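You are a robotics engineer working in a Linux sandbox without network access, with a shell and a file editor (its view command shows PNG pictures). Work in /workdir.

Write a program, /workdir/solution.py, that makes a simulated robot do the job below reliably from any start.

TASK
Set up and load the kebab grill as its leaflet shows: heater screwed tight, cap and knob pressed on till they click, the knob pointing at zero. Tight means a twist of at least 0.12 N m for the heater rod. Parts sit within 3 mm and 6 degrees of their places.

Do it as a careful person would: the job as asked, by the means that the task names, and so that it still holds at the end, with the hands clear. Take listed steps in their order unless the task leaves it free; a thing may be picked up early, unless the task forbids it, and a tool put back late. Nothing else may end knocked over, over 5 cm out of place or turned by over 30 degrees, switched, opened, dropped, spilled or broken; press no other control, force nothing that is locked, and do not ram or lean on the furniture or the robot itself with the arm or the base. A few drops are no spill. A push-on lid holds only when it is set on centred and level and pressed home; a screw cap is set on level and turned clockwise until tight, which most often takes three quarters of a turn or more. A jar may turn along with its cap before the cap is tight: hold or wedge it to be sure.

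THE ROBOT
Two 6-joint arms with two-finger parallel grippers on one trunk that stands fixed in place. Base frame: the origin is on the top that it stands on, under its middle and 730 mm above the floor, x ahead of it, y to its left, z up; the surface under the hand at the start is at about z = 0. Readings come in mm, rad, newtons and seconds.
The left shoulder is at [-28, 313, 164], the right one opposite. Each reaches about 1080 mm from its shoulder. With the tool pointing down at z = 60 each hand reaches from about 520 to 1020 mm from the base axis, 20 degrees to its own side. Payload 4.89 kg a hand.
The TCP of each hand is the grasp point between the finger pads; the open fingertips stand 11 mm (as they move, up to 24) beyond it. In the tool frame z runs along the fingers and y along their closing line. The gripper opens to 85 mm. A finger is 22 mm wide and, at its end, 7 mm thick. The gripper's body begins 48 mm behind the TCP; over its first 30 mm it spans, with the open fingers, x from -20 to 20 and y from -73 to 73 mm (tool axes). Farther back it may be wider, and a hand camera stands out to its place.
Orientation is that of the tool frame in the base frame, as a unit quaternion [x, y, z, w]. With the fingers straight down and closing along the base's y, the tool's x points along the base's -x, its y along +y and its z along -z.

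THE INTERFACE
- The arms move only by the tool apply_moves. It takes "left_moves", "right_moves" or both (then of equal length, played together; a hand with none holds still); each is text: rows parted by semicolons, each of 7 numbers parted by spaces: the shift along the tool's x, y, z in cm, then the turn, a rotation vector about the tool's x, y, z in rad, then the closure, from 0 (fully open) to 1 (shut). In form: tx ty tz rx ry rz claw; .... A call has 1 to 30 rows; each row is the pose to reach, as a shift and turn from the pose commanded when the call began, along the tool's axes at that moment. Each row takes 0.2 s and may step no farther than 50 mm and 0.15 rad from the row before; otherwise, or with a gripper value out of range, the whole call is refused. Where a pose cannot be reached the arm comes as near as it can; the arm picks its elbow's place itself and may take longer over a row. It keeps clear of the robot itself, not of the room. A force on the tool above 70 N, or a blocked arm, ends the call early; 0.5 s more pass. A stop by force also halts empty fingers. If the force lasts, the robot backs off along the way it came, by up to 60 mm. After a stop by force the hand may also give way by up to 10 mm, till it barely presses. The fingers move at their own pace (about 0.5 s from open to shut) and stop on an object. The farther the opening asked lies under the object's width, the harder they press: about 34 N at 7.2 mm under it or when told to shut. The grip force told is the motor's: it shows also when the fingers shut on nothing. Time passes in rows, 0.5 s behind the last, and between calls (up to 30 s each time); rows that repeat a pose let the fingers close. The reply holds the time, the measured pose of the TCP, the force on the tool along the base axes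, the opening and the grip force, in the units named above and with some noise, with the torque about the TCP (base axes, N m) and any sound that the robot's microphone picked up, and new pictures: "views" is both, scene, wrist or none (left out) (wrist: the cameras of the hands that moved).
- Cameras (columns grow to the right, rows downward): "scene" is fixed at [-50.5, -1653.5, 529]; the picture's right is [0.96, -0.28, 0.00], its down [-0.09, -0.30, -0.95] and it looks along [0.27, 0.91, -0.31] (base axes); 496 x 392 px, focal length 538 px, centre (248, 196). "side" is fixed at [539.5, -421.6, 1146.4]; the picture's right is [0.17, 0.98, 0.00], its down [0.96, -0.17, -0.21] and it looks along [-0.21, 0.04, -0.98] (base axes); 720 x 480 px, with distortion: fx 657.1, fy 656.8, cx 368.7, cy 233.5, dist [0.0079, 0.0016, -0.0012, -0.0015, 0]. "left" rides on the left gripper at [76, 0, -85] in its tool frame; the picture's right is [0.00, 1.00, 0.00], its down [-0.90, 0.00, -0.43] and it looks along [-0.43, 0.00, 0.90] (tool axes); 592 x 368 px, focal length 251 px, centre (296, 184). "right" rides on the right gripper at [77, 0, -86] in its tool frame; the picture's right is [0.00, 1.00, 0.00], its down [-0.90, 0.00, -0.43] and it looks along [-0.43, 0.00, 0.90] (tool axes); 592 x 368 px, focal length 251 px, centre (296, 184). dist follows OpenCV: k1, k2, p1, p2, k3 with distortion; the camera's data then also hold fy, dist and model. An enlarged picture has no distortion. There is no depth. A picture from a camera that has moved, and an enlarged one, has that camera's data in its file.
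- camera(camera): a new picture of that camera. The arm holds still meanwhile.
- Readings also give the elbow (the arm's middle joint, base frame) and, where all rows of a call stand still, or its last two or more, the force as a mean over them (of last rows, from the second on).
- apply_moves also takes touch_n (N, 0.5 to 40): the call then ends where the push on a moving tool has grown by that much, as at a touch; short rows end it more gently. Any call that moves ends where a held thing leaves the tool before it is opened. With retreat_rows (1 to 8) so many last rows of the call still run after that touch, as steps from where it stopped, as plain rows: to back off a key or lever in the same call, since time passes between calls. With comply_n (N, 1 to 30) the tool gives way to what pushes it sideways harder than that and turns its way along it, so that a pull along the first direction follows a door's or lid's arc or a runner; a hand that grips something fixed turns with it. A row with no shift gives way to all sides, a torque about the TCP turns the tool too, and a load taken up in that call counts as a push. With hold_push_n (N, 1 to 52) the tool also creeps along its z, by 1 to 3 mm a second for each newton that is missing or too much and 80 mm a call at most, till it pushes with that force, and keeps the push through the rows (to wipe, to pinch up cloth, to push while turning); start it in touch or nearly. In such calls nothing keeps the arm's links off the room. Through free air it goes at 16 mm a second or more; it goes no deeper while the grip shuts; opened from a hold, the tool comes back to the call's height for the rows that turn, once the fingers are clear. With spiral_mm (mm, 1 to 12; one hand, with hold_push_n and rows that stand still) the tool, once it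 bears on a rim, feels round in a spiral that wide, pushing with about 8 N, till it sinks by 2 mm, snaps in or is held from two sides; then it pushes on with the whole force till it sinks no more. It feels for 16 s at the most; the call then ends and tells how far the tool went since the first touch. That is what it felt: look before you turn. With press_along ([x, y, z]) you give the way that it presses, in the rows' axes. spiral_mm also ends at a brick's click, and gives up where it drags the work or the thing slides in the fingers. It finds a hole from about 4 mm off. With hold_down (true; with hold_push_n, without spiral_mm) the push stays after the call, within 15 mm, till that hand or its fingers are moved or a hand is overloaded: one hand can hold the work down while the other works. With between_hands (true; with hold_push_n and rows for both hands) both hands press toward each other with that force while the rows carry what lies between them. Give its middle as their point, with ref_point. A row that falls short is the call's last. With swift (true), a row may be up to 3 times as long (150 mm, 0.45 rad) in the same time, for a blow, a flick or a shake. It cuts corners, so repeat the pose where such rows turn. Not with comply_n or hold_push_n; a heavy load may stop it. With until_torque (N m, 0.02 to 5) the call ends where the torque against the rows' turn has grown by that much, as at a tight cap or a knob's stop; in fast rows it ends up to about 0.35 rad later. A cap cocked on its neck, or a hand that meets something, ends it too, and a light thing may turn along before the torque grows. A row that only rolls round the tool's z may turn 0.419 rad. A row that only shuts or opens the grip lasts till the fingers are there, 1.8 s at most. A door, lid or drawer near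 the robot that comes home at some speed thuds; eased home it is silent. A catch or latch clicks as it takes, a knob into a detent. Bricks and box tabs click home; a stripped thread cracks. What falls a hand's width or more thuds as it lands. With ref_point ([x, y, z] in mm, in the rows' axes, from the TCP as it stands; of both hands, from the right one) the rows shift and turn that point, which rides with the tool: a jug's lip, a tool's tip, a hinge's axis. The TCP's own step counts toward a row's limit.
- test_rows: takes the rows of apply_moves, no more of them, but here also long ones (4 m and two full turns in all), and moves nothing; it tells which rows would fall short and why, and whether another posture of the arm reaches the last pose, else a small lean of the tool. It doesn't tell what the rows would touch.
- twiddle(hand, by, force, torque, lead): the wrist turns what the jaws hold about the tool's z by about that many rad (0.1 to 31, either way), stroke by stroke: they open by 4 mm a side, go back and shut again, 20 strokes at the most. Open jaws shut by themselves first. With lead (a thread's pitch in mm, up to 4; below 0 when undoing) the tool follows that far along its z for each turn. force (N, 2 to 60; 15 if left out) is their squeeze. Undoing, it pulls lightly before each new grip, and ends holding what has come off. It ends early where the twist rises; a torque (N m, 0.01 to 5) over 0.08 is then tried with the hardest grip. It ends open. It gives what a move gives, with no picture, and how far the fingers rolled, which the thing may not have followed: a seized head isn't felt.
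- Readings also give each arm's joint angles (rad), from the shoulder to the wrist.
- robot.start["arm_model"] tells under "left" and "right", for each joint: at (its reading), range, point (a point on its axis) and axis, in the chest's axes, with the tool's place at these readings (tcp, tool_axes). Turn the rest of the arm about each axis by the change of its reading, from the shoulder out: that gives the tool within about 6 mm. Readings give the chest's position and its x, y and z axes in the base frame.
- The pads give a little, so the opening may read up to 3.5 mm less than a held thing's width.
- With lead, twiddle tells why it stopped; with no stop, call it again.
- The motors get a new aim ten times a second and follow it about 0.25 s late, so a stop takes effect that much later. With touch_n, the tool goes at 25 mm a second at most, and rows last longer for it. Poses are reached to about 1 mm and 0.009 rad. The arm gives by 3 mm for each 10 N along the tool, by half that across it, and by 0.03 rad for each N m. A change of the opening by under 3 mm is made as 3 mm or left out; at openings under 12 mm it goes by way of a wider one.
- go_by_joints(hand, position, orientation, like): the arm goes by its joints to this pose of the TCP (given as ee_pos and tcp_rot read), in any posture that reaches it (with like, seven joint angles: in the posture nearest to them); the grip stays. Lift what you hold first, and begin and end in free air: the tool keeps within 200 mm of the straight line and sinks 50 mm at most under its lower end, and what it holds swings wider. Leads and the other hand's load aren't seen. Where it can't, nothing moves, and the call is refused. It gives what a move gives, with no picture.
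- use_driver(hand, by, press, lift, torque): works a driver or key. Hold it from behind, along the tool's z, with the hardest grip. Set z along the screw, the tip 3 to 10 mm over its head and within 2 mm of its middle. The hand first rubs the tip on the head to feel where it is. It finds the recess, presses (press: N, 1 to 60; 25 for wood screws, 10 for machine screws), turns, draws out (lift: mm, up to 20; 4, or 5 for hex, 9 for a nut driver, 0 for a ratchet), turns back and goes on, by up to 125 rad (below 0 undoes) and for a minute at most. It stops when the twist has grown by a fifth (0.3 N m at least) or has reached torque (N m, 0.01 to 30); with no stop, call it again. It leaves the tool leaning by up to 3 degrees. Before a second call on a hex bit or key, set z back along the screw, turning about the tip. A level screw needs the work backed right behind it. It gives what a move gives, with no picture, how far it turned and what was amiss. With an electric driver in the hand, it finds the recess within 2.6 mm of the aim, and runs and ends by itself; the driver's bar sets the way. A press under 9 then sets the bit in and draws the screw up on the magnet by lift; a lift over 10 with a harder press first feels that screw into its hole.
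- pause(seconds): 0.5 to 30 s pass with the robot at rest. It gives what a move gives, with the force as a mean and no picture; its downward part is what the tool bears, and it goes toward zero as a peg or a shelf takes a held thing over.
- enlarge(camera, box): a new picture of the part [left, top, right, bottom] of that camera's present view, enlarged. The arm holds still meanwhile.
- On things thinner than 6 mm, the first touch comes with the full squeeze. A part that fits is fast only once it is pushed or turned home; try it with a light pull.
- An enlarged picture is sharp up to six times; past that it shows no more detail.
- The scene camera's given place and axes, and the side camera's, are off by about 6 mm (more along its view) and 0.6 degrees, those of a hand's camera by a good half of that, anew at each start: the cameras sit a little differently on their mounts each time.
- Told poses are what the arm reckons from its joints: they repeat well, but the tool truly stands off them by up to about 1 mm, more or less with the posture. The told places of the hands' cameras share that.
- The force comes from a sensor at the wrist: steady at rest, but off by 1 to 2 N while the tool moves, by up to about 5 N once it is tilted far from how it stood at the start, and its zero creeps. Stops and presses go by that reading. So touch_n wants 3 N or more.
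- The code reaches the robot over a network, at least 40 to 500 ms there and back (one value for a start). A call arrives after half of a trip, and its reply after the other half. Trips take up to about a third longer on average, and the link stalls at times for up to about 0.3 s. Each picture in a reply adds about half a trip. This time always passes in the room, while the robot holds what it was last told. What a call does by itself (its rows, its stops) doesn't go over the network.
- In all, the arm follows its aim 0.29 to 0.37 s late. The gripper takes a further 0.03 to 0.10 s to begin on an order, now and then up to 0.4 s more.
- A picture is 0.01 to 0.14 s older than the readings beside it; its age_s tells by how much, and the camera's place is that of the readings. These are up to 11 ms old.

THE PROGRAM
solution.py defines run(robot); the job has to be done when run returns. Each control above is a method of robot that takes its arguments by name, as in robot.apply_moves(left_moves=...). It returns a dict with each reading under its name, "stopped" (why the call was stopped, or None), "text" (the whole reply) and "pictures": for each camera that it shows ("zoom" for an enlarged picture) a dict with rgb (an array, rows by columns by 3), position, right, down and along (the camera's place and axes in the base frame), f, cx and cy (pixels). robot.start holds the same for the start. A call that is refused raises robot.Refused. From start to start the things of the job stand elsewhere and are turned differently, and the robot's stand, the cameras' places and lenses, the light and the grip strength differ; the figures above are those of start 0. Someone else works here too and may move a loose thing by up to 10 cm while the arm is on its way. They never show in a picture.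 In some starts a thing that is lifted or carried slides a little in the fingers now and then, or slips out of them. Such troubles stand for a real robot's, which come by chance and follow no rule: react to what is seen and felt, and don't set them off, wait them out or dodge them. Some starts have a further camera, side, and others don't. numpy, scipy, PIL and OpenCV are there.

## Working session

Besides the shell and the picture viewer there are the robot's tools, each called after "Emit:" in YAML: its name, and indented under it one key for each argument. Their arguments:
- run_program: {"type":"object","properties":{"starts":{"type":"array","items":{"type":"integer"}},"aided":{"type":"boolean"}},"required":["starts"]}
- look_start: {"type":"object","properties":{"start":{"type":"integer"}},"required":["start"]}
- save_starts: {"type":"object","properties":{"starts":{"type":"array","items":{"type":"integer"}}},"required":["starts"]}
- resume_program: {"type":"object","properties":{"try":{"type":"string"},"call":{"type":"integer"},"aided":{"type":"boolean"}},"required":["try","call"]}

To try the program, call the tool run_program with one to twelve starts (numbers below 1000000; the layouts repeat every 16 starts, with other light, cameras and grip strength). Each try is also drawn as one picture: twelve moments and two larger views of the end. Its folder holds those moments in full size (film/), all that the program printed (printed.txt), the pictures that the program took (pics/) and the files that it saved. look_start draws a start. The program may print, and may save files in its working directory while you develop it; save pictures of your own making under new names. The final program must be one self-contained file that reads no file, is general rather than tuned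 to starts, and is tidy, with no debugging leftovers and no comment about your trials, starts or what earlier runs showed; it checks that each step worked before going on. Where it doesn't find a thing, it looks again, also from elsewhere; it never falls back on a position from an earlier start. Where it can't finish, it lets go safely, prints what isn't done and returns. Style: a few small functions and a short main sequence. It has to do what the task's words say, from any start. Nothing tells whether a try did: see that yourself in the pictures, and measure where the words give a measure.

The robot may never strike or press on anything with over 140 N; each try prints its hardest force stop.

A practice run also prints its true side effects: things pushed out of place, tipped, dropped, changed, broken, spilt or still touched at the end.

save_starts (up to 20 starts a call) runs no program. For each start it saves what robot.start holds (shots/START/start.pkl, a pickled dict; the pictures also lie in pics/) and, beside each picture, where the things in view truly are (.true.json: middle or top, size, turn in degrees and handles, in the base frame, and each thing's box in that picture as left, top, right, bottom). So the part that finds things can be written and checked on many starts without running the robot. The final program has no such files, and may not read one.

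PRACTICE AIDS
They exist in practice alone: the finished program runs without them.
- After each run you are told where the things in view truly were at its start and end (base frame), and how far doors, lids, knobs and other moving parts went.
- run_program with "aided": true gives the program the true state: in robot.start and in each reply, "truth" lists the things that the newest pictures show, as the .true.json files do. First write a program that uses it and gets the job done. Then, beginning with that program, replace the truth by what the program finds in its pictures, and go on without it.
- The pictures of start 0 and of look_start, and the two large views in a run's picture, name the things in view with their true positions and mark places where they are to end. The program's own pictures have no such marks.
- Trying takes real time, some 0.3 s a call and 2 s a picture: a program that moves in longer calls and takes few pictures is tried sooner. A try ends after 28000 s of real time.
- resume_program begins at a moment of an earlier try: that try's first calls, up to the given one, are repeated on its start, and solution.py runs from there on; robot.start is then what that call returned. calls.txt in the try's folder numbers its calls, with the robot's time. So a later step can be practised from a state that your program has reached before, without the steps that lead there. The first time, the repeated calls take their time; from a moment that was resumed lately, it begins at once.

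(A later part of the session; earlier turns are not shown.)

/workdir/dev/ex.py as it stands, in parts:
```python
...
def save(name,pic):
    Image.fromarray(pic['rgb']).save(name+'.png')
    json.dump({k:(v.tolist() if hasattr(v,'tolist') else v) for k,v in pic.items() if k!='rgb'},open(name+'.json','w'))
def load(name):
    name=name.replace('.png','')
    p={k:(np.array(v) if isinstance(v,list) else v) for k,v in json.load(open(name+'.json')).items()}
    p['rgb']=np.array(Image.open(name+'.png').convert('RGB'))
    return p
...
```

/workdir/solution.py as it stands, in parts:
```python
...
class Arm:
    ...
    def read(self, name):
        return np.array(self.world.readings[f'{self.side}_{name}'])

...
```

View /workdir/tmp/knobs068.png

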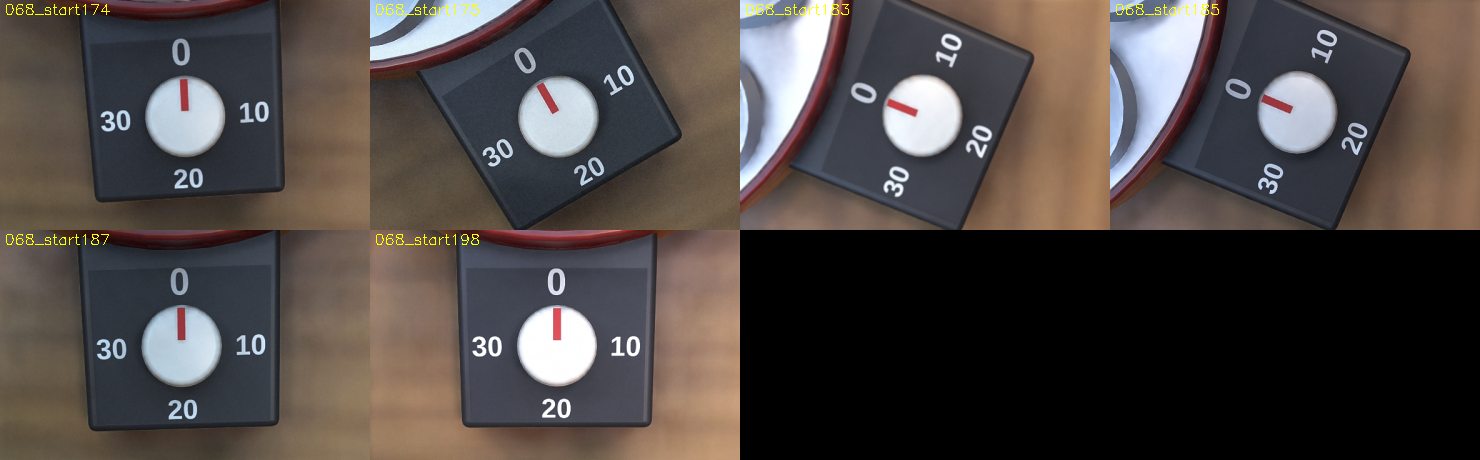

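View /workdir/tmp/ends.png

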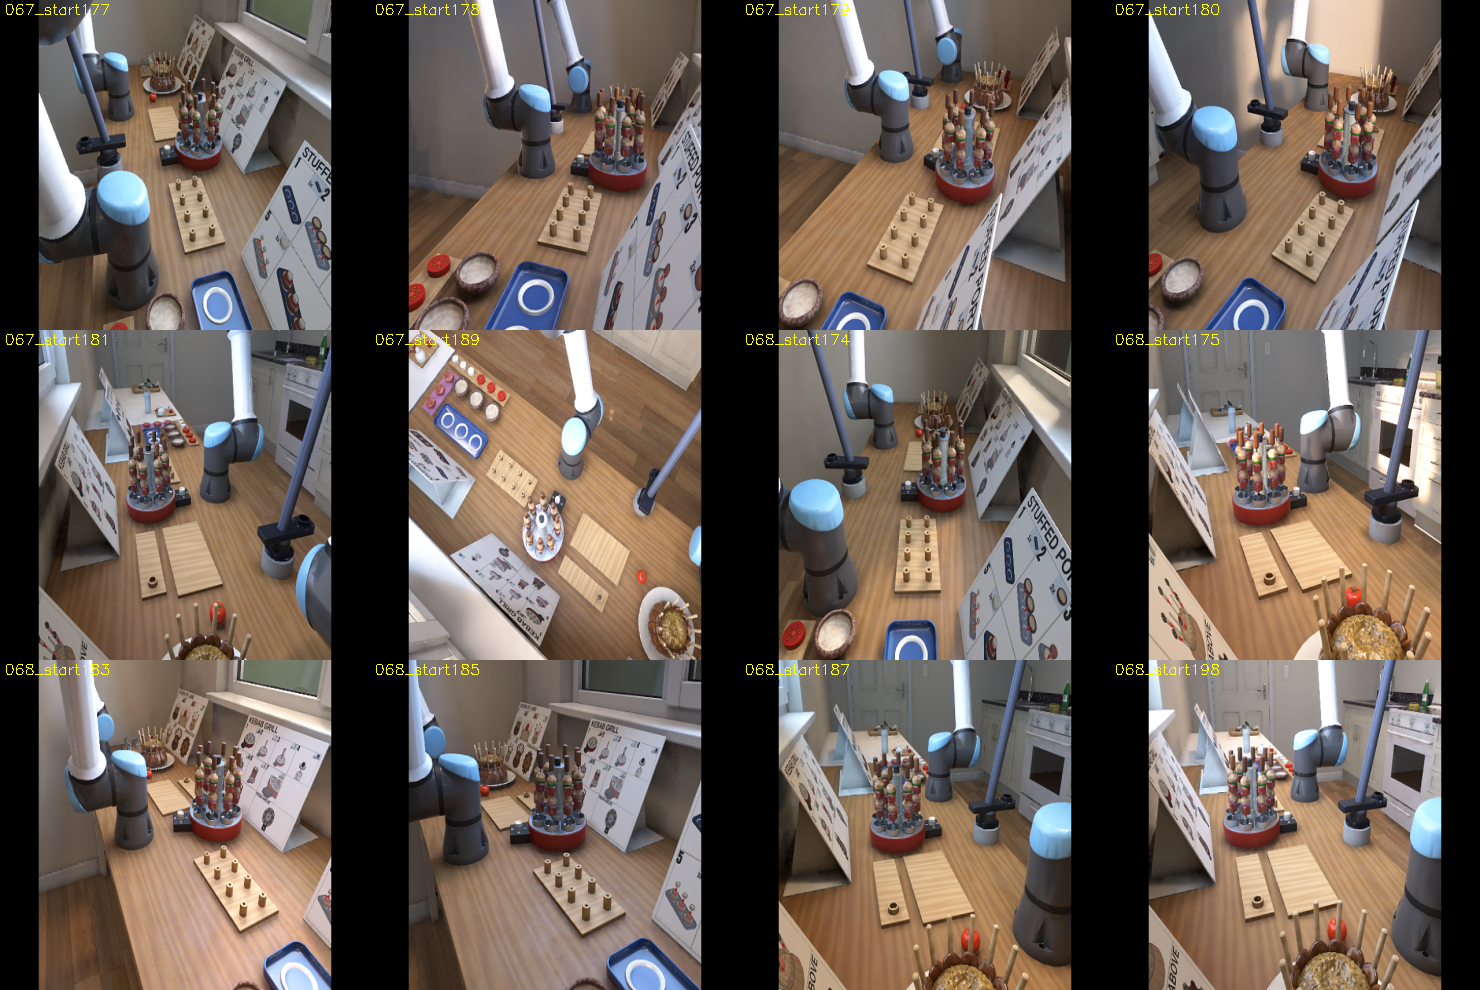

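```bash
cd /workdir; cmp solution.py tmp/final_0410.py && echo same; wc -l solution.py; python3 -c "import ast;ast.parse(open('solution.py').read());print('ok')"; grep -nE "open\(|truth|pickle|imwrite|\.save\(" solution.py | head; ls; ls tries 2>/dev/null | tail -15
```

```text
same
2063 solution.py
ok
dev
pics
runs
shots
solution.py
src
start0
tmp
```

```bash
cd /workdir; cat dev/sheet.py; ls runs | tail -14; d=$(ls -d runs/067_start177); ls $d; cat $d/printed.txt | head; wc -l $d/calls.txt; head -5 $d/calls.txt | cut -c1-250
```

```text
import sys,glob,json,numpy as np,cv2
from PIL import Image
run,a,b=sys.argv[1],int(sys.argv[2]),int(sys.argv[3]); W=int(sys.argv[4]) if len(sys.argv)>4 else 250; H=W*368//592; cols=1500//W
calls=[int(l.split()[0]) for l in open(f'/workdir/runs/{run}/calls.txt') if l.split()[-1] in('enlarge','camera')]
fs=sorted(glob.glob(f'/workdir/runs/{run}/pics/*.png'),key=lambda s:int(s.split('/')[-1].split('_')[0])); fs=fs[len(fs)-len(calls):]
ims=[]
for c,fn in zip(calls,fs):
    if a<=c<=b:
        im=cv2.resize(np.array(Image.open(fn).convert('RGB')),(W,H),interpolation=cv2.INTER_AREA); cv2.putText(im,str(c),(4,14),0,0.5,(255,255,0),1); ims.append(im)
rows=-(-len(ims)//cols); m=np.zeros((rows*H,cols*W,3),np.uint8)
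for k,im in enumerate(ims): m[k//cols*H:k//cols*H+H,k%cols*W:k%cols*W+W]=im
Image.fromarray(m).save('/workdir/tmp/m.png'); print(len(ims))
065_start192
066_start157
067_start177
067_start178
067_start179
067_start180
067_start181
067_start189
068_start174
068_start175
068_start183
068_start185
068_start187
068_start198
calls.txt
film
film.png
pics
printed.txt
solution.py
The grill is set up and loaded.
1096 runs/067_start177/calls.txt
1 1.6 s apply_moves
2 3.1 s apply_moves
3 4.7 s apply_moves
4 6.3 s apply_moves
5 8.2 s apply_moves
```

```bash
cd /workdir; for d in runs/067_* runs/068_*; do echo "== $d  printed: $(wc -c < $d/printed.txt)  calls: $(wc -l < $d/calls.txt)"; cat $d/printed.txt | head -5; grep -ioE "thud|left the (tool|hand)|slipped|leaves the tool|fell" $d/calls.txt | sort | uniq -c; done
```

```text
== runs/067_start177  printed: 32  calls: 1096
The grill is set up and loaded.
== runs/067_start178  printed: 32  calls: 1131
The grill is set up and loaded.
== runs/067_start179  printed: 32  calls: 1149
The grill is set up and loaded.
== runs/067_start180  printed: 32  calls: 1128
The grill is set up and loaded.
== runs/067_start181  printed: 32  calls: 1028
The grill is set up and loaded.
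== runs/067_start189  printed: 32  calls: 984
The grill is set up and loaded.
== runs/068_start174  printed: 32  calls: 1102
The grill is set up and loaded.
== runs/068_start175  printed: 32  calls: 964
The grill is set up and loaded.
== runs/068_start183  printed: 32  calls: 1073
The grill is set up and loaded.
== runs/068_start185  printed: 32  calls: 1004
The grill is set up and loaded.
== runs/068_start187  printed: 32  calls: 1046
The grill is set up and loaded.
== runs/068_start198  printed: 32  calls: 1090
The grill is set up and loaded.
```

```bash
cd /workdir; grep -nE "^def " solution.py | cut -c1-140 | head -150; grep -n "def search" -A45 solution.py | head -120
```

```text
28:def pose(axes=np.eye(3), place=(0, 0, 0)):
35:def shift(offset):
39:def turn(axis, angle=1.0):
44:def at(T):
48:def axis_of(T):
52:def apply(T, points):
56:def dot(a, b):
60:def unit(v):
64:def pointing(axis, place=(0, 0, 0), towards=(0.0007, 0.0011, 1)):
71:def rotvec(T):
75:def grid(*ranges):
79:def circle(n):
83:def ring(n):
88:def cylinder(start, end, radius):
92:def cylinder_distance(points, cylinders):
115:def skeleton(side, q):
141:def joints_for(side, T):
159:def fingertip(opening):
164:def hand_spheres(opening):
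176:def link_spheres(links):
184:def segment_distance(points, start, end):
220:def sample(image, pixels, outside=0):
228:def stereo(a, b, middle, near, far):
252:def levelled(points):
263:def agreement(points, view, surface):
277:def height_map(points, corner, shape, cell, share, least):
432:def layer(view, number, blur):
489:def refine(part, views, reach, swing, others=(), free=(1, 1, 1, 1, 1, 0), frame=None, rounds=4, sharp=0.35):
511:def views_of(point, views, most=4):
517:def search(kind, attitudes, spots, views, count, step=3.0):
531:def distinct(parts, gap):
540:def mount_error(views, grill):
562:def lying(kind, count):
566:def attitudes_of(kind, aloft=False):
576:def spots_for(kind, views, box, aloft):
587:def overlap(part, others):
592:def examine(part, views, known):
601:def detect(kind, views, box, known, wanted, credit, aloft=False):
625:def mark_angle(T, views):
1097:def off_robot(points, view):
1106:def best_grill(views, spots, attitudes, others=(), kind=GRILL):
1112:def find_grill(world, yaws):
1128:def check_grill(world):
1138:def calibrate(world, arm):
1149:def usual_box(world, kind):
1155:def survey(world, yaws):
1233:def raised(tools, rises):
1304:def grips_of(holds):
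1312:def hover_height(kind):
1316:def seat_costs(world, kind, seat):
1328:def presses(kind):
1334:def loaded(world, T, last):
1343:def knob_cost(world, T):
1350:def can_wait(world, part):
1356:def stand_cost(world, step, angle):
1365:def free_places(world, part):
1385:def relay_leg(world, part, seat):
1407:def way_down(world, arm):
1417:def sidestep(world, part):
1425:def burden(world, part):
1435:def at_rest(fit, views, others, levels):
1449:def fit_closely(world, part, views):
1462:def from_aside(turns):
1468:def close_views(world, part):
1474:def inspect(world, part):
1488:def find_mark(world, knob, views):
1502:def hover_over(part, leg):
1511:def reach_for(world, part, leg):
1527:def lift(arm, offsets):
1537:def pick_up(world, part, leg):
1554:def in_hand(arm):
1558:def check_grip(arm):
1563:def back_off(arm, rise=RISE):
1567:def let_go(arm, opening, rise=RISE):
1577:def put_down(leg):
1589:def fit_in_hand(arm, view, others):
1610:def sight_seat(world, arm, seat):
1632:def line_up(world, arm, seat, height):
1646:def steady(arm, tool):
1655:def height_over(arm, tool):
1659:def lower(arm, tool, depth=0.0, force=5):
1669:def press(arm, force, rows=2, **options):
1676:def expect_depth(arm, tool, most):
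1682:def seat_heater(world, arm, seat):
1697:def seat_tube(world, arm, seat):
1706:def seat_on_pin(world, arm, seat):
1714:def seat_cup(world, arm, seat):
1722:def seat_skewer(world, arm, seat):
1729:def screw_tight(world, heater, seat):
1743:def press_home(world, part, seat):
1762:def set_knob(world, knob, seat):
1788:def sits(world, part, seat, above=6):
1794:def shows_seated(world, part, seat, views):
1800:def finish(world, part, seat, arm=None):
1813:def install(world, part, leg, seat):
1834:def set_aside(world, part, seat):
1848:def peg_leg(world, peg, way):
1856:def drag_grill(world, goal):
1868:def make_room(world):
1885:def open_seats(world, kind):
1898:def on_the_grill(world):
1905:def verify(world, sightings):
1920:def look_for(world, kind, hints, most):
1941:def next_part(world, kind):
1960:def advance(world, kind):
1988:def empty_hands(world):
1999:def fill(world, kind):
2017:def stand_clear(world):
2029:def find_tube(world, views):
2036:def get_ready(world):
2051:def run(robot):
517:def search(kind, attitudes, spots, views, count, step=3.0):
518-    """The most likely poses of a kind, among these attitudes at the table's spots."""
519-    found = []
520-    tiles = np.floor(spots[:, :2] / 90)
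521-    for tile in np.unique(tiles, axis=0):
522-        places = spots[(tiles == tile).all(1)]
523-        near = views_of(places.mean(0) + at(attitudes[0] @ kind.middle) * Z, views, 4)
524-        for attitude in attitudes if len(near) >= min(len(views), 2) else ():
525-            poses = shift(places) @ attitude
526-            scores = Match(Part(kind, shift(places.mean(0)) @ attitude), near, step * 0.55, density=0.5)(poses)
527-            found += [Part(kind, poses[k], scores[k]) for k in np.argsort(-scores)[:12]]
528-    return distinct(found, max(kind.radius, 15))[:count]
529-
530-
531-def distinct(parts, gap):
532-    """The best of each group of parts that lie within a gap of each other."""
533-    kept, middles = [], np.zeros((0, 3))
534-    for part in sorted(parts, key=lambda p: -p.score):
535-        if (norm(middles - part.middle, axis=1) > gap).all():
536-            kept, middles = kept + [part], np.vstack([middles, part.middle])
537-    return kept
538-
539-
540-def mount_error(views, grill):
541-    """How a hand's camera sits on its mount, from where its views show the grill's pegs."""
542-    marks = PEGS + PEG_TOP * Z
543-    fits = [refine(grill, [view], 12, 0.04, free=np.ones(6), rounds=7) for view in views]
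544-    seen = [(view, apply(inv(view.T) @ fit.T, marks)) for view, fit in zip(views, fits) if fit.score > 0.25]
545-    if len(seen) < 4:
546-        raise Trouble('the grill did not show well enough to calibrate on')
547-
548-    def misses(p):
549-        pegs = apply(grill.T @ shift(p[6:8] @ [X, Y]) @ turn(Z, p[8] / 100), marks)
550-        cameras = [view.told @ shift(p[:3]) @ turn(p[3:6] / 600) for view, _ in seen]
551-        sights = [unit(apply(inv(camera), pegs)) - unit(local) for camera, (_, local) in zip(cameras, seen)]
552-        return np.r_[300 * np.ravel(sights), p[:6] / 8]
553-
554-    p = least_squares(misses, np.zeros(9), loss='soft_l1', f_scale=0.5).x
555-    return shift(p[:3]) @ turn(p[3:6] / 600)
556-
557-
558-# How many there are of each kind, and the least score that counts as seeing one, in the order of their claims.
559-STOCK = {CAP: (1, 0.36), HEATER: (1, 0.3), KNOB: (1, 0.35), CUP: (8, 0.27), TUBE: (1, 0.2), SKEWER: (8, 0.15)}
560-
561-
562-def lying(kind, count):
```

```bash
cd /workdir; ls runs/067_start177/pics | wc -l; ls runs/067_start177/pics | sort -n | head -12; ls runs/067_start177/film; python3 - <<'E'
import glob,json
fs=sorted(glob.glob('/workdir/runs/067_start177/pics/*.json'),key=lambda s:int(s.split('/')[-1].split('_')[0]))
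print(len(fs)); print(open(fs[20]).read()[:600])
E
```

```text
372
000_left.json
000_left.png
000_right.json
000_right.png
000_scene.json
000_scene.png
000_side.json
000_side.png
012_left.json
012_left.png
015_right.json
015_right.png
00_0s.png
01_37s.png
02_113s.png
03_176s.png
04_428s.png
05_595s.png
06_905s.png
07_1253s.png
08_1540s.png
09_1806s.png
10_2222s.png
11_2526s.png
186
{"position": [294.4, -383.9, 560.2], "right": [-1.0, -0.003, -0.0007], "down": [-0.0032, 0.9821, 0.1887], "along": [0.0001, 0.1887, -0.9821], "f": 251.4, "cx": 296.0, "cy": 184.0, "age_s": 0.017}
```

```bash
cd /workdir; sed -n 1885,2063p solution.py
```

```text
def open_seats(world, kind):
    """The seats of a kind that are still empty, those far from the shoulders and the waiting parts first."""
    taken = [at(part.T) for part in world.all(kind) if part.placed]
    seats = [s for s in HANDLING[kind].seats if all(norm(at(world.grill.T @ s) - place) > 20 for place in taken)]
    shoulders = [arm.base for arm in world.arms]
    waiting = [part.middle for part in world.loose(kind)] or [world.grill.middle]

    def remoteness(seat):
        place = at(world.grill.T @ seat)
        return 3 * norm(place - shoulders, axis=1).min() + norm(place - waiting, axis=1).min()
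    return sorted(seats, key=remoteness, reverse=True)


def on_the_grill(world):
    """The loose parts that reach over the grill's plate."""
    room = cylinder(at(world.grill.T) + PLATE * Z, at(world.grill.T) + 250 * Z, 106)[None]
    loose = [part for part in world.parts if not part.placed]
    return [part for part in loose if cylinder_distance(part.spheres()[:, :3], room).min() < 0]


def verify(world, sightings):
    """Takes in the missing parts that also show from close by, and strikes off what was thought to be there."""
    for sighting in (sighting for sighting in sightings if world.missing(sighting.kind)):
        with suppress(Trouble):
            kind, views = sighting.kind, close_views(world, sighting)[0]
            part = fit_closely(world, sighting, views)
            if part.score < STOCK[kind][1] * (1.4 if kind.clear else 1) or overlap(part, world.rivals(kind, views)):
                world.mirages.append(sighting)
                continue
            for other in [other for other in world.parts if overlap(part, [other])]:
                world.lose(other)
            world.parts.append(part)
            world.map_room()


def look_for(world, kind, hints, most):
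    """Searches the table for missing parts in so many places at most: those near the hints, and the less searched.

    A skewer is also looked for on the grill."""
    def visits(place):
        return sum(norm(place - other) < 60 for sought, other in world.searched if sought is kind)

    hints = np.multiply(hints, (1, 1, 0))
    places = [*hints, *grid(np.arange(60, 600, 170), world.grill.middle[1] + np.arange(-660, 700, 220), [0])]
    for middle in sorted(places, key=lambda p: norm(p - hints, axis=1).min() + 150 * visits(p))[:most]:
        if not world.missing(kind):
            return
        with suppress(Trouble):
            views = world.look(middle, 380, [600], wish=from_aside(visits(middle)))
            for centre, aloft in [(middle, False)] + [(world.grill.middle, True)] * (kind is SKEWER):
                box = centre[:2] + [[-190], [190]]
                if world.missing(kind):
                    verify(world, detect(kind, views, box, world.rivals(kind, views), 2, world.credit, aloft))
        world.searched.append((kind, middle))


def next_part(world, kind):
    """The loose part to be moved next: one that is in the way, else one of the kind that lies free and cannot wait."""
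    while world.lost:
        part = world.lost.pop()
        look_for(world, part.kind, [part.middle], 5)
    middle = np.r_[np.mean(usual_box(world, kind), 0), 0]
    feet = [arm.base + 110 * unit(middle - arm.base) for arm in world.arms]
    look_for(world, kind, [middle] + feet, 7 if world.loose(kind) else 30)
    choice = on_the_grill(world) or world.loose(kind)
    if not choice:
        raise Trouble(f'a {kind.name} was not found')
    urgent = [part for part in choice if not can_wait(world, part)]

    def rank(part):
        delay = min(burden(world, part), 3) or -2 * (part in urgent)
        return part.tries + delay, min(norm(part.middle - other.middle) for other in urgent or [world.grill])
    return min(choice, key=rank)


def advance(world, kind):
    """Does the next thing towards filling a seat of a kind."""
    part = next_part(world, kind)
    seats = open_seats(world, part.kind)
    if part.clicked_on:
        return finish(world, part, seats[0])
    part.tries += 1
    if part.tries > 2:
        middle = part.middle if part.tries % 2 else world.grill.middle
        with suppress(Trouble):
            world.see_through(*world.look(middle, 520, [760], wish=from_aside(part.tries)), middle)
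    for _ in range(3):
        inspect(world, part)
        for seat in seats if part.kind is kind else ():
            if sits(world, part, seat, 15 if kind is HEATER else 6) and (kind not in FASTENING or part.tries % 2 == 0):
                return finish(world, part, seat)
        seat = next((s for s in seats if seat_costs(world, part.kind, s)[1].min() < np.inf), seats[0])
        grips, end = seat_costs(world, part.kind, seat)
        if part.kind is kind and end.min() == np.inf and not on_the_grill(world):
            raise Trouble(f"the {kind.name}'s seat is out of reach")
        leg = grips.leg(world, grips.rate(world, part.T), end, world.grill.T @ seat, kind is KNOB)
        if part.kind is kind and leg.cost < np.inf:
            return install(world, part, leg, seat)
        set_aside(world, part, seat)
        if part.kind is not kind or on_the_grill(world):
            break


def empty_hands(world):
    """Puts down what is still held, strikes off what has slipped out, and takes the hands up."""
    for arm in world.arms:
        if arm.held and in_hand(arm):
            put_down(way_down(world, arm))
        elif arm.held:
            world.lose(let_go(arm, max(arm.read('opening'), arm.width) + 8))
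        elif at(arm.T)[2] < 250:
            back_off(arm)


def fill(world, kind):
    """Fills all seats of a kind; after a trouble it tidies up and goes on, unless many moves have filled none."""
    idle, trouble = 0, None
    while open_seats(world, kind):
        left = len(open_seats(world, kind))
        try:
            if trouble:
                empty_hands(world)
                check_grill(world)
            trouble = None
            advance(world, kind)
        except Trouble as error:
            trouble = error
        idle = 0 if len(open_seats(world, kind)) < left else idle + (1 if world.loose(kind) else 4)
        if idle > PATIENCE:
            raise trouble or Trouble(f'no {kind.name} gets to its seat')


def stand_clear(world):
    """Lets go of whatever is held, at the worst by lowering it until it touches, and takes both arms out of the way."""
    with suppress(Trouble):
        empty_hands(world)
    for arm in world.arms:
        with suppress(Trouble):
            if arm.held:
                lower(arm, arm.T, at(arm.T)[2])
                let_go(arm, arm.width + 10)
            arm.rest()


def find_tube(world, views):
    """Checks the likeliest sightings of the tube from close by, as much else looks like clear glass from afar."""
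    box = usual_box(world, TUBE)
    verify(world, detect(TUBE, views, box, world.parts, 5, world.credit))
    look_for(world, TUBE, [np.r_[np.mean(box, 0), 0]], 12)


def get_ready(world):
    """Raises the hands, measures their strength, surveys the table (twice if need be) and makes sure of the tube."""
    for arm in world.arms:
        arm.glide(shift(100 * Z) @ arm.T, 30)
        arm.grip(0)
        arm.strength = arm.read('gripper_force')
        arm.grip(85)
    yaws = [arm.q[0] for arm in world.arms]
    try:
        views = survey(world, yaws)
    except Trouble:
        views = survey(world, yaws)
    find_tube(world, views)


def run(robot):
    world = World(robot)
    try:
        get_ready(world)
        make_room(world)
        for kind in HANDLING:
            fill(world, kind)
    except Exception as error:
        print(f'Stopped: {error}.')
    stand_clear(world)
    missing = {kind.name: world.missing(kind) + len(world.loose(kind)) for kind in HANDLING}
    missing = ', '.join(f'{count} x {name}' for name, count in missing.items() if count)
    print(f'Not in place: {missing}.' if missing else 'The grill is set up and loaded.')
```

```bash
cd /workdir; for d in runs/067_* runs/068_*; do python3 - $d <<'E'
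import sys
d=sys.argv[1]
L=[l.split() for l in open(d+'/calls.txt')]
seq=[(int(l[0]),l[-1]) for l in L]
cams=[c for c,n in seq if n=='camera']
print(d, 'camera calls:', cams)
E
done
```

```text
runs/067_start177 camera calls: [10, 12, 16, 21, 26, 31, 36, 41, 46, 51]
runs/067_start178 camera calls: [10, 12, 15, 20, 25, 30, 36, 41, 46, 51]
runs/067_start179 camera calls: [10, 12, 15, 20, 25, 30, 36, 41, 46, 51]
runs/067_start180 camera calls: [10, 12, 17, 22, 27, 32, 37, 42, 47, 52]
runs/067_start181 camera calls: [10, 12, 15, 20, 25, 30, 36, 41, 46, 51]
runs/067_start189 camera calls: [10, 12, 15, 20, 25, 30, 36, 41, 46, 51]
runs/068_start174 camera calls: [10, 12, 16, 21, 26, 31, 36, 41, 46, 51]
runs/068_start175 camera calls: [10, 12, 18, 23, 28, 33, 38, 43, 48, 53]
runs/068_start183 camera calls: [10, 12, 15, 20, 25, 30, 36, 41, 46, 51]
runs/068_start185 camera calls: [10, 12, 15, 20, 25, 30, 36, 41, 46, 51]
runs/068_start187 camera calls: [10, 12, 18, 23, 28, 33, 38, 43, 48, 53]
runs/068_start198 camera calls: [10, 12, 17, 22, 27, 32, 37, 42, 47, 52]
```

```bash
cd /workdir; python3 - <<'E'
import glob,json,numpy as np
for d in sorted(glob.glob('runs/067_*')+glob.glob('runs/068_*')):
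    calls=[int(l.split()[0]) for l in open(d+'/calls.txt') if l.split()[-1] in('enlarge','camera')]
    fs=sorted(glob.glob(d+'/pics/*.json'),key=lambda s:int(s.split('/')[-1].split('_')[0])); fs=fs[len(fs)-len(calls):]
    out=[]
    for c,f in zip(calls,fs):
        j=json.load(open(f))
        if c>110 and j['position'][2]>480: out.append((c,int(j['position'][2]),int(j['f'])))
    print(d,out)
E
```

```text
runs/067_start177 []
runs/067_start178 []
runs/067_start179 []
runs/067_start180 []
runs/067_start181 []
runs/067_start189 []
runs/068_start174 []
runs/068_start175 []
runs/068_start183 [(283, 500, 397), (286, 512, 397)]
runs/068_start185 []
runs/068_start187 []
runs/068_start198 [(980, 504, 397), (983, 520, 396)]
```

```bash
cd /workdir; python3 - <<'E'
import glob,json,numpy as np
from collections import Counter
for d in sorted(glob.glob('runs/067_*')+glob.glob('runs/068_*')):
    calls=[int(l.split()[0]) for l in open(d+'/calls.txt') if l.split()[-1] in('enlarge','camera')]
    fs=sorted(glob.glob(d+'/pics/*.json'),key=lambda s:int(s.split('/')[-1].split('_')[0])); fs=fs[len(fs)-len(calls):]
    out=[]
    for c,f in zip(calls,fs):
        j=json.load(open(f))
        if c>60 and j['f']<420: out.append(c)
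    print(d,out)
E
```

```text
runs/067_start177 [63, 69, 73, 80, 86, 159, 491, 494, 541, 569, 580, 585, 607, 631, 643, 691, 703, 724, 739, 742, 784, 801, 804, 820, 832, 851, 871, 897, 909, 930, 944, 966, 993, 1005, 1025, 1036]
runs/067_start178 [63, 69, 74, 81, 87, 512, 540, 552, 557, 578, 606, 618, 641, 652, 657, 660, 665, 683, 686, 718, 730, 751, 776, 789, 794, 811, 829, 857, 869, 916, 929, 949, 972, 989, 992, 1008, 1034, 1049]
runs/067_start179 [63, 69, 75, 82, 88, 100, 112, 116, 128, 193, 304, 307, 310, 399, 404, 407, 577, 602, 613, 634, 661, 672, 677, 696, 721, 735, 738, 741, 757, 769, 774, 794, 819, 830, 848, 874, 886, 906, 919, 922, 925, 941, 964, 976, 981, 1000, 1012, 1031, 1054, 1067]
runs/067_start180 [64, 70, 74, 81, 87, 499, 502, 505, 508, 515, 541, 553, 558, 562, 567, 573, 576, 581, 586, 592, 614, 640, 654, 673, 697, 710, 715, 720, 725, 748, 773, 784, 788, 793, 815, 840, 854, 873, 896, 908, 927, 950, 977, 989, 994, 997, 1019, 1022, 1041, 1052, 1056]
runs/067_start181 [63, 69, 74, 81, 87, 148, 184, 239, 242, 253, 256, 536, 561, 572, 592, 617, 628, 633, 653, 678, 690, 695, 700, 719, 744, 756, 761, 781, 807, 818, 821, 842, 854, 874, 898, 911, 916, 936, 959, 970]
runs/067_start189 [63, 69, 74, 81, 87, 379, 382, 531, 559, 570, 591, 616, 629, 634, 664, 676, 681, 699, 726, 739, 756, 769, 774, 795, 819, 831, 851, 874, 887, 906, 918, 923]
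runs/068_start174 [63, 69, 73, 80, 86, 118, 121, 125, 128, 219, 458, 461, 577, 600, 612, 615, 635, 658, 670, 691, 714, 728, 745, 771, 782, 801, 826, 839, 859, 882, 893, 935, 951, 954, 970, 981, 986, 991, 1032, 1046]
runs/068_start175 [65, 71, 75, 82, 88, 160, 167, 500, 511, 532, 560, 571, 593, 618, 631, 650, 678, 691, 713, 736, 748, 766, 789, 801, 820, 844, 855, 875, 900, 913]
runs/068_start183 [63, 69, 75, 82, 88, 91, 94, 98, 110, 117, 196, 199, 202, 213, 216, 219, 283, 286, 581, 595, 598, 620, 645, 656, 661, 679, 729, 741, 763, 773, 791, 803, 808, 826, 852, 864, 883, 886, 916, 929, 949, 962, 982, 995]
runs/068_start185 [63, 69, 75, 82, 88, 101, 117, 133, 534, 561, 572, 575, 578, 597, 623, 636, 653, 680, 693, 698, 716, 739, 751, 772, 805, 824, 836, 856, 879, 890, 910, 946]
runs/068_start187 [65, 71, 75, 82, 88, 173, 488, 512, 523, 542, 567, 580, 602, 656, 669, 692, 717, 730, 749, 778, 790, 794, 816, 839, 851, 871, 896, 910, 933, 936, 952, 976, 989]
runs/068_start198 [64, 70, 75, 82, 88, 103, 106, 110, 113, 119, 122, 125, 128, 226, 229, 571, 596, 606, 610, 628, 653, 664, 687, 711, 722, 741, 766, 777, 796, 821, 832, 837, 842, 847, 866, 894, 906, 927, 951, 964, 968, 980, 983, 1017, 1031]
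```

```bash
cd /workdir; cat > tmp/strips.py <<'E'
import sys,glob,numpy as np,cv2
from PIL import Image
W=250;H=W*368//592
rows=[]
for spec in sys.argv[2:]:
    run,c0=spec.split(':'); c0=int(c0)
    calls=[int(l.split()[0]) for l in open(f'runs/{run}/calls.txt') if l.split()[-1] in('enlarge','camera')]
    fs=sorted(glob.glob(f'runs/{run}/pics/*.png'),key=lambda s:int(s.split('/')[-1].split('_')[0])); fs=fs[len(fs)-len(calls):]
    k=calls.index(c0); ims=[]
    for i in range(k-3,k+4):
        im=cv2.resize(np.array(Image.open(fs[i]).convert('RGB')),(W,H),interpolation=cv2.INTER_AREA)
        cv2.putText(im,f'{run[-3:]}:{calls[i]}',(4,14),0,0.5,(255,255,0),1); ims.append(im)
    rows.append(np.hstack(ims))
Image.fromarray(np.vstack(rows)).save(sys.argv[1])
E
python3 tmp/strips.py tmp/s1.png 067_start177:491 067_start177:739 067_start177:801 067_start178:657 067_start179:304 067_start180:499 067_start181:239 067_start189:379
python3 tmp/strips.py tmp/s2.png 068_start174:458 068_start174:951 068_start183:196 068_start183:283 068_start185:575 068_start187:933 068_start198:226 068_start198:980
```

```text
(no output)
```

View /workdir/tmp/s1.png

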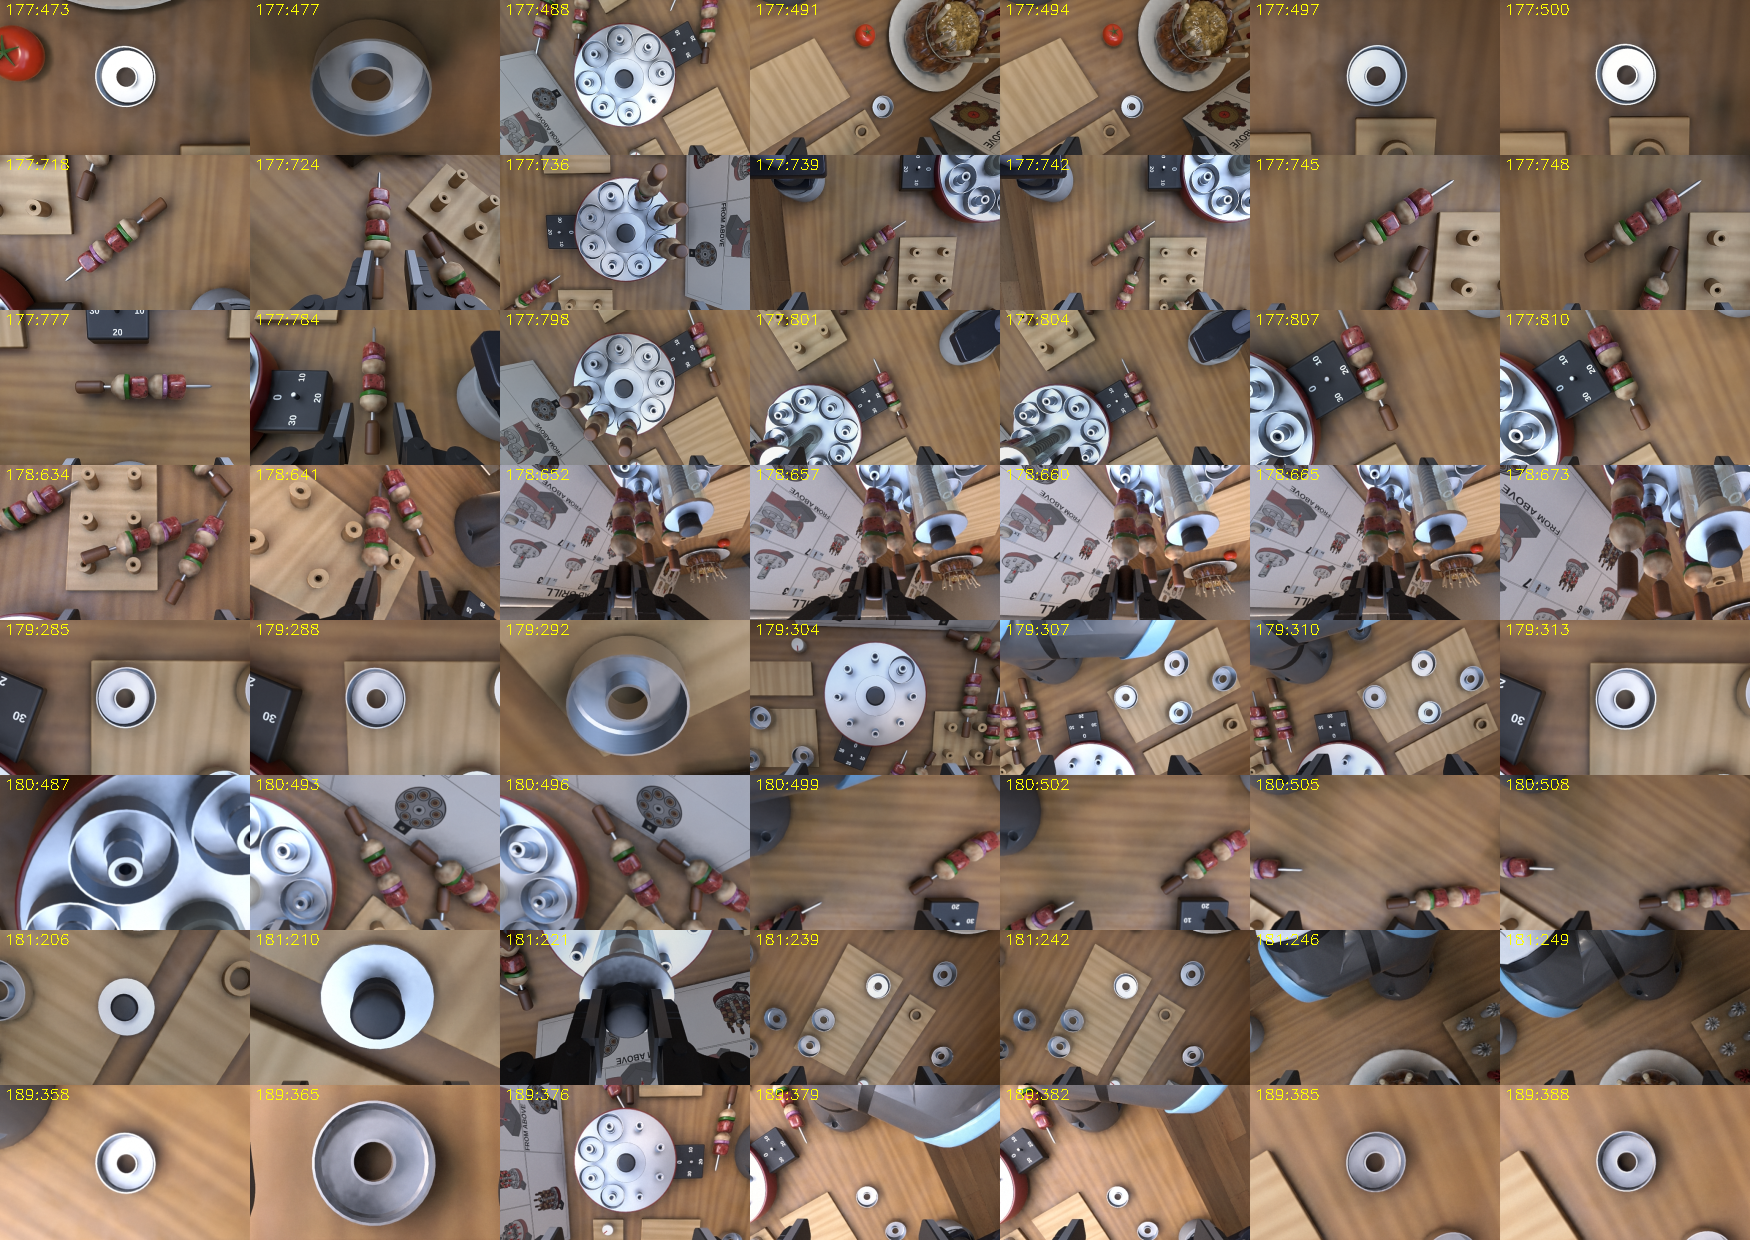

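View /workdir/tmp/s2.png

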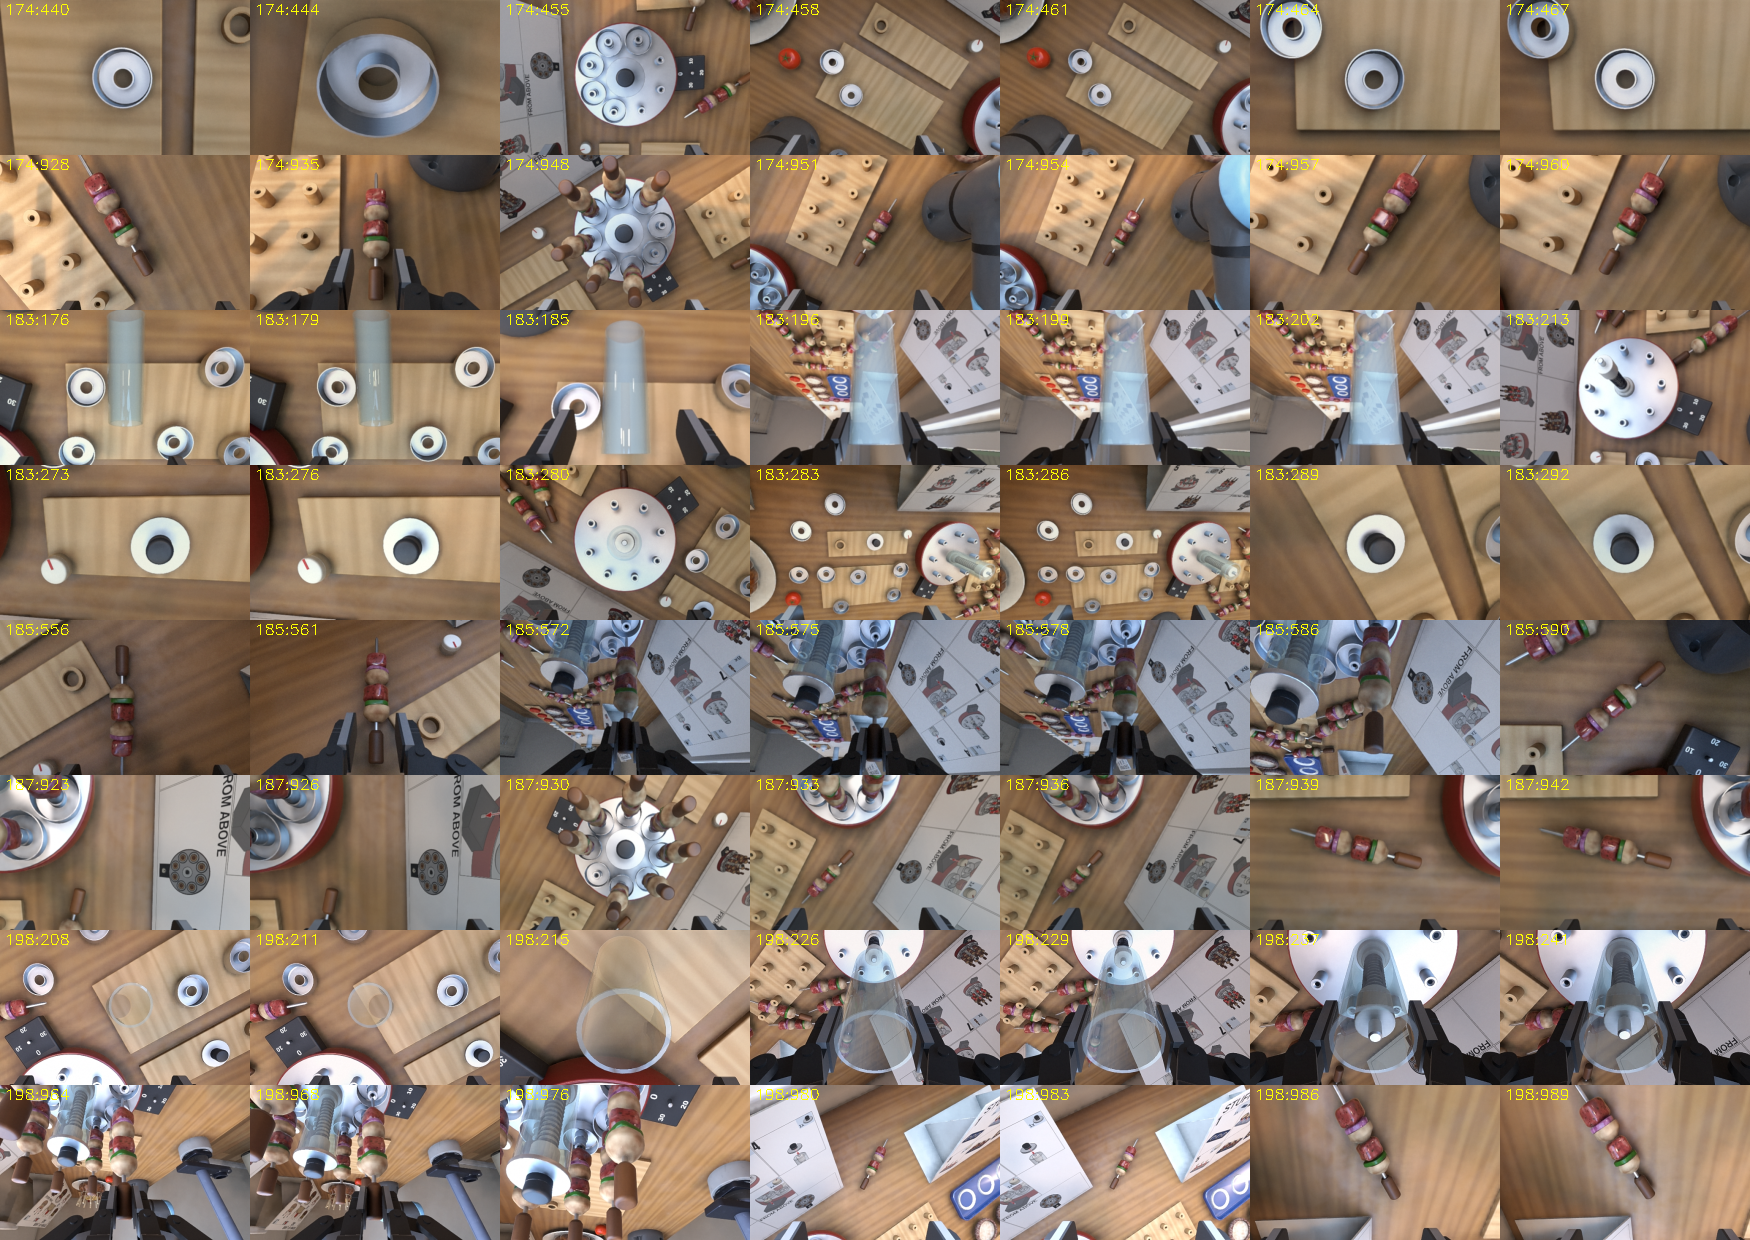

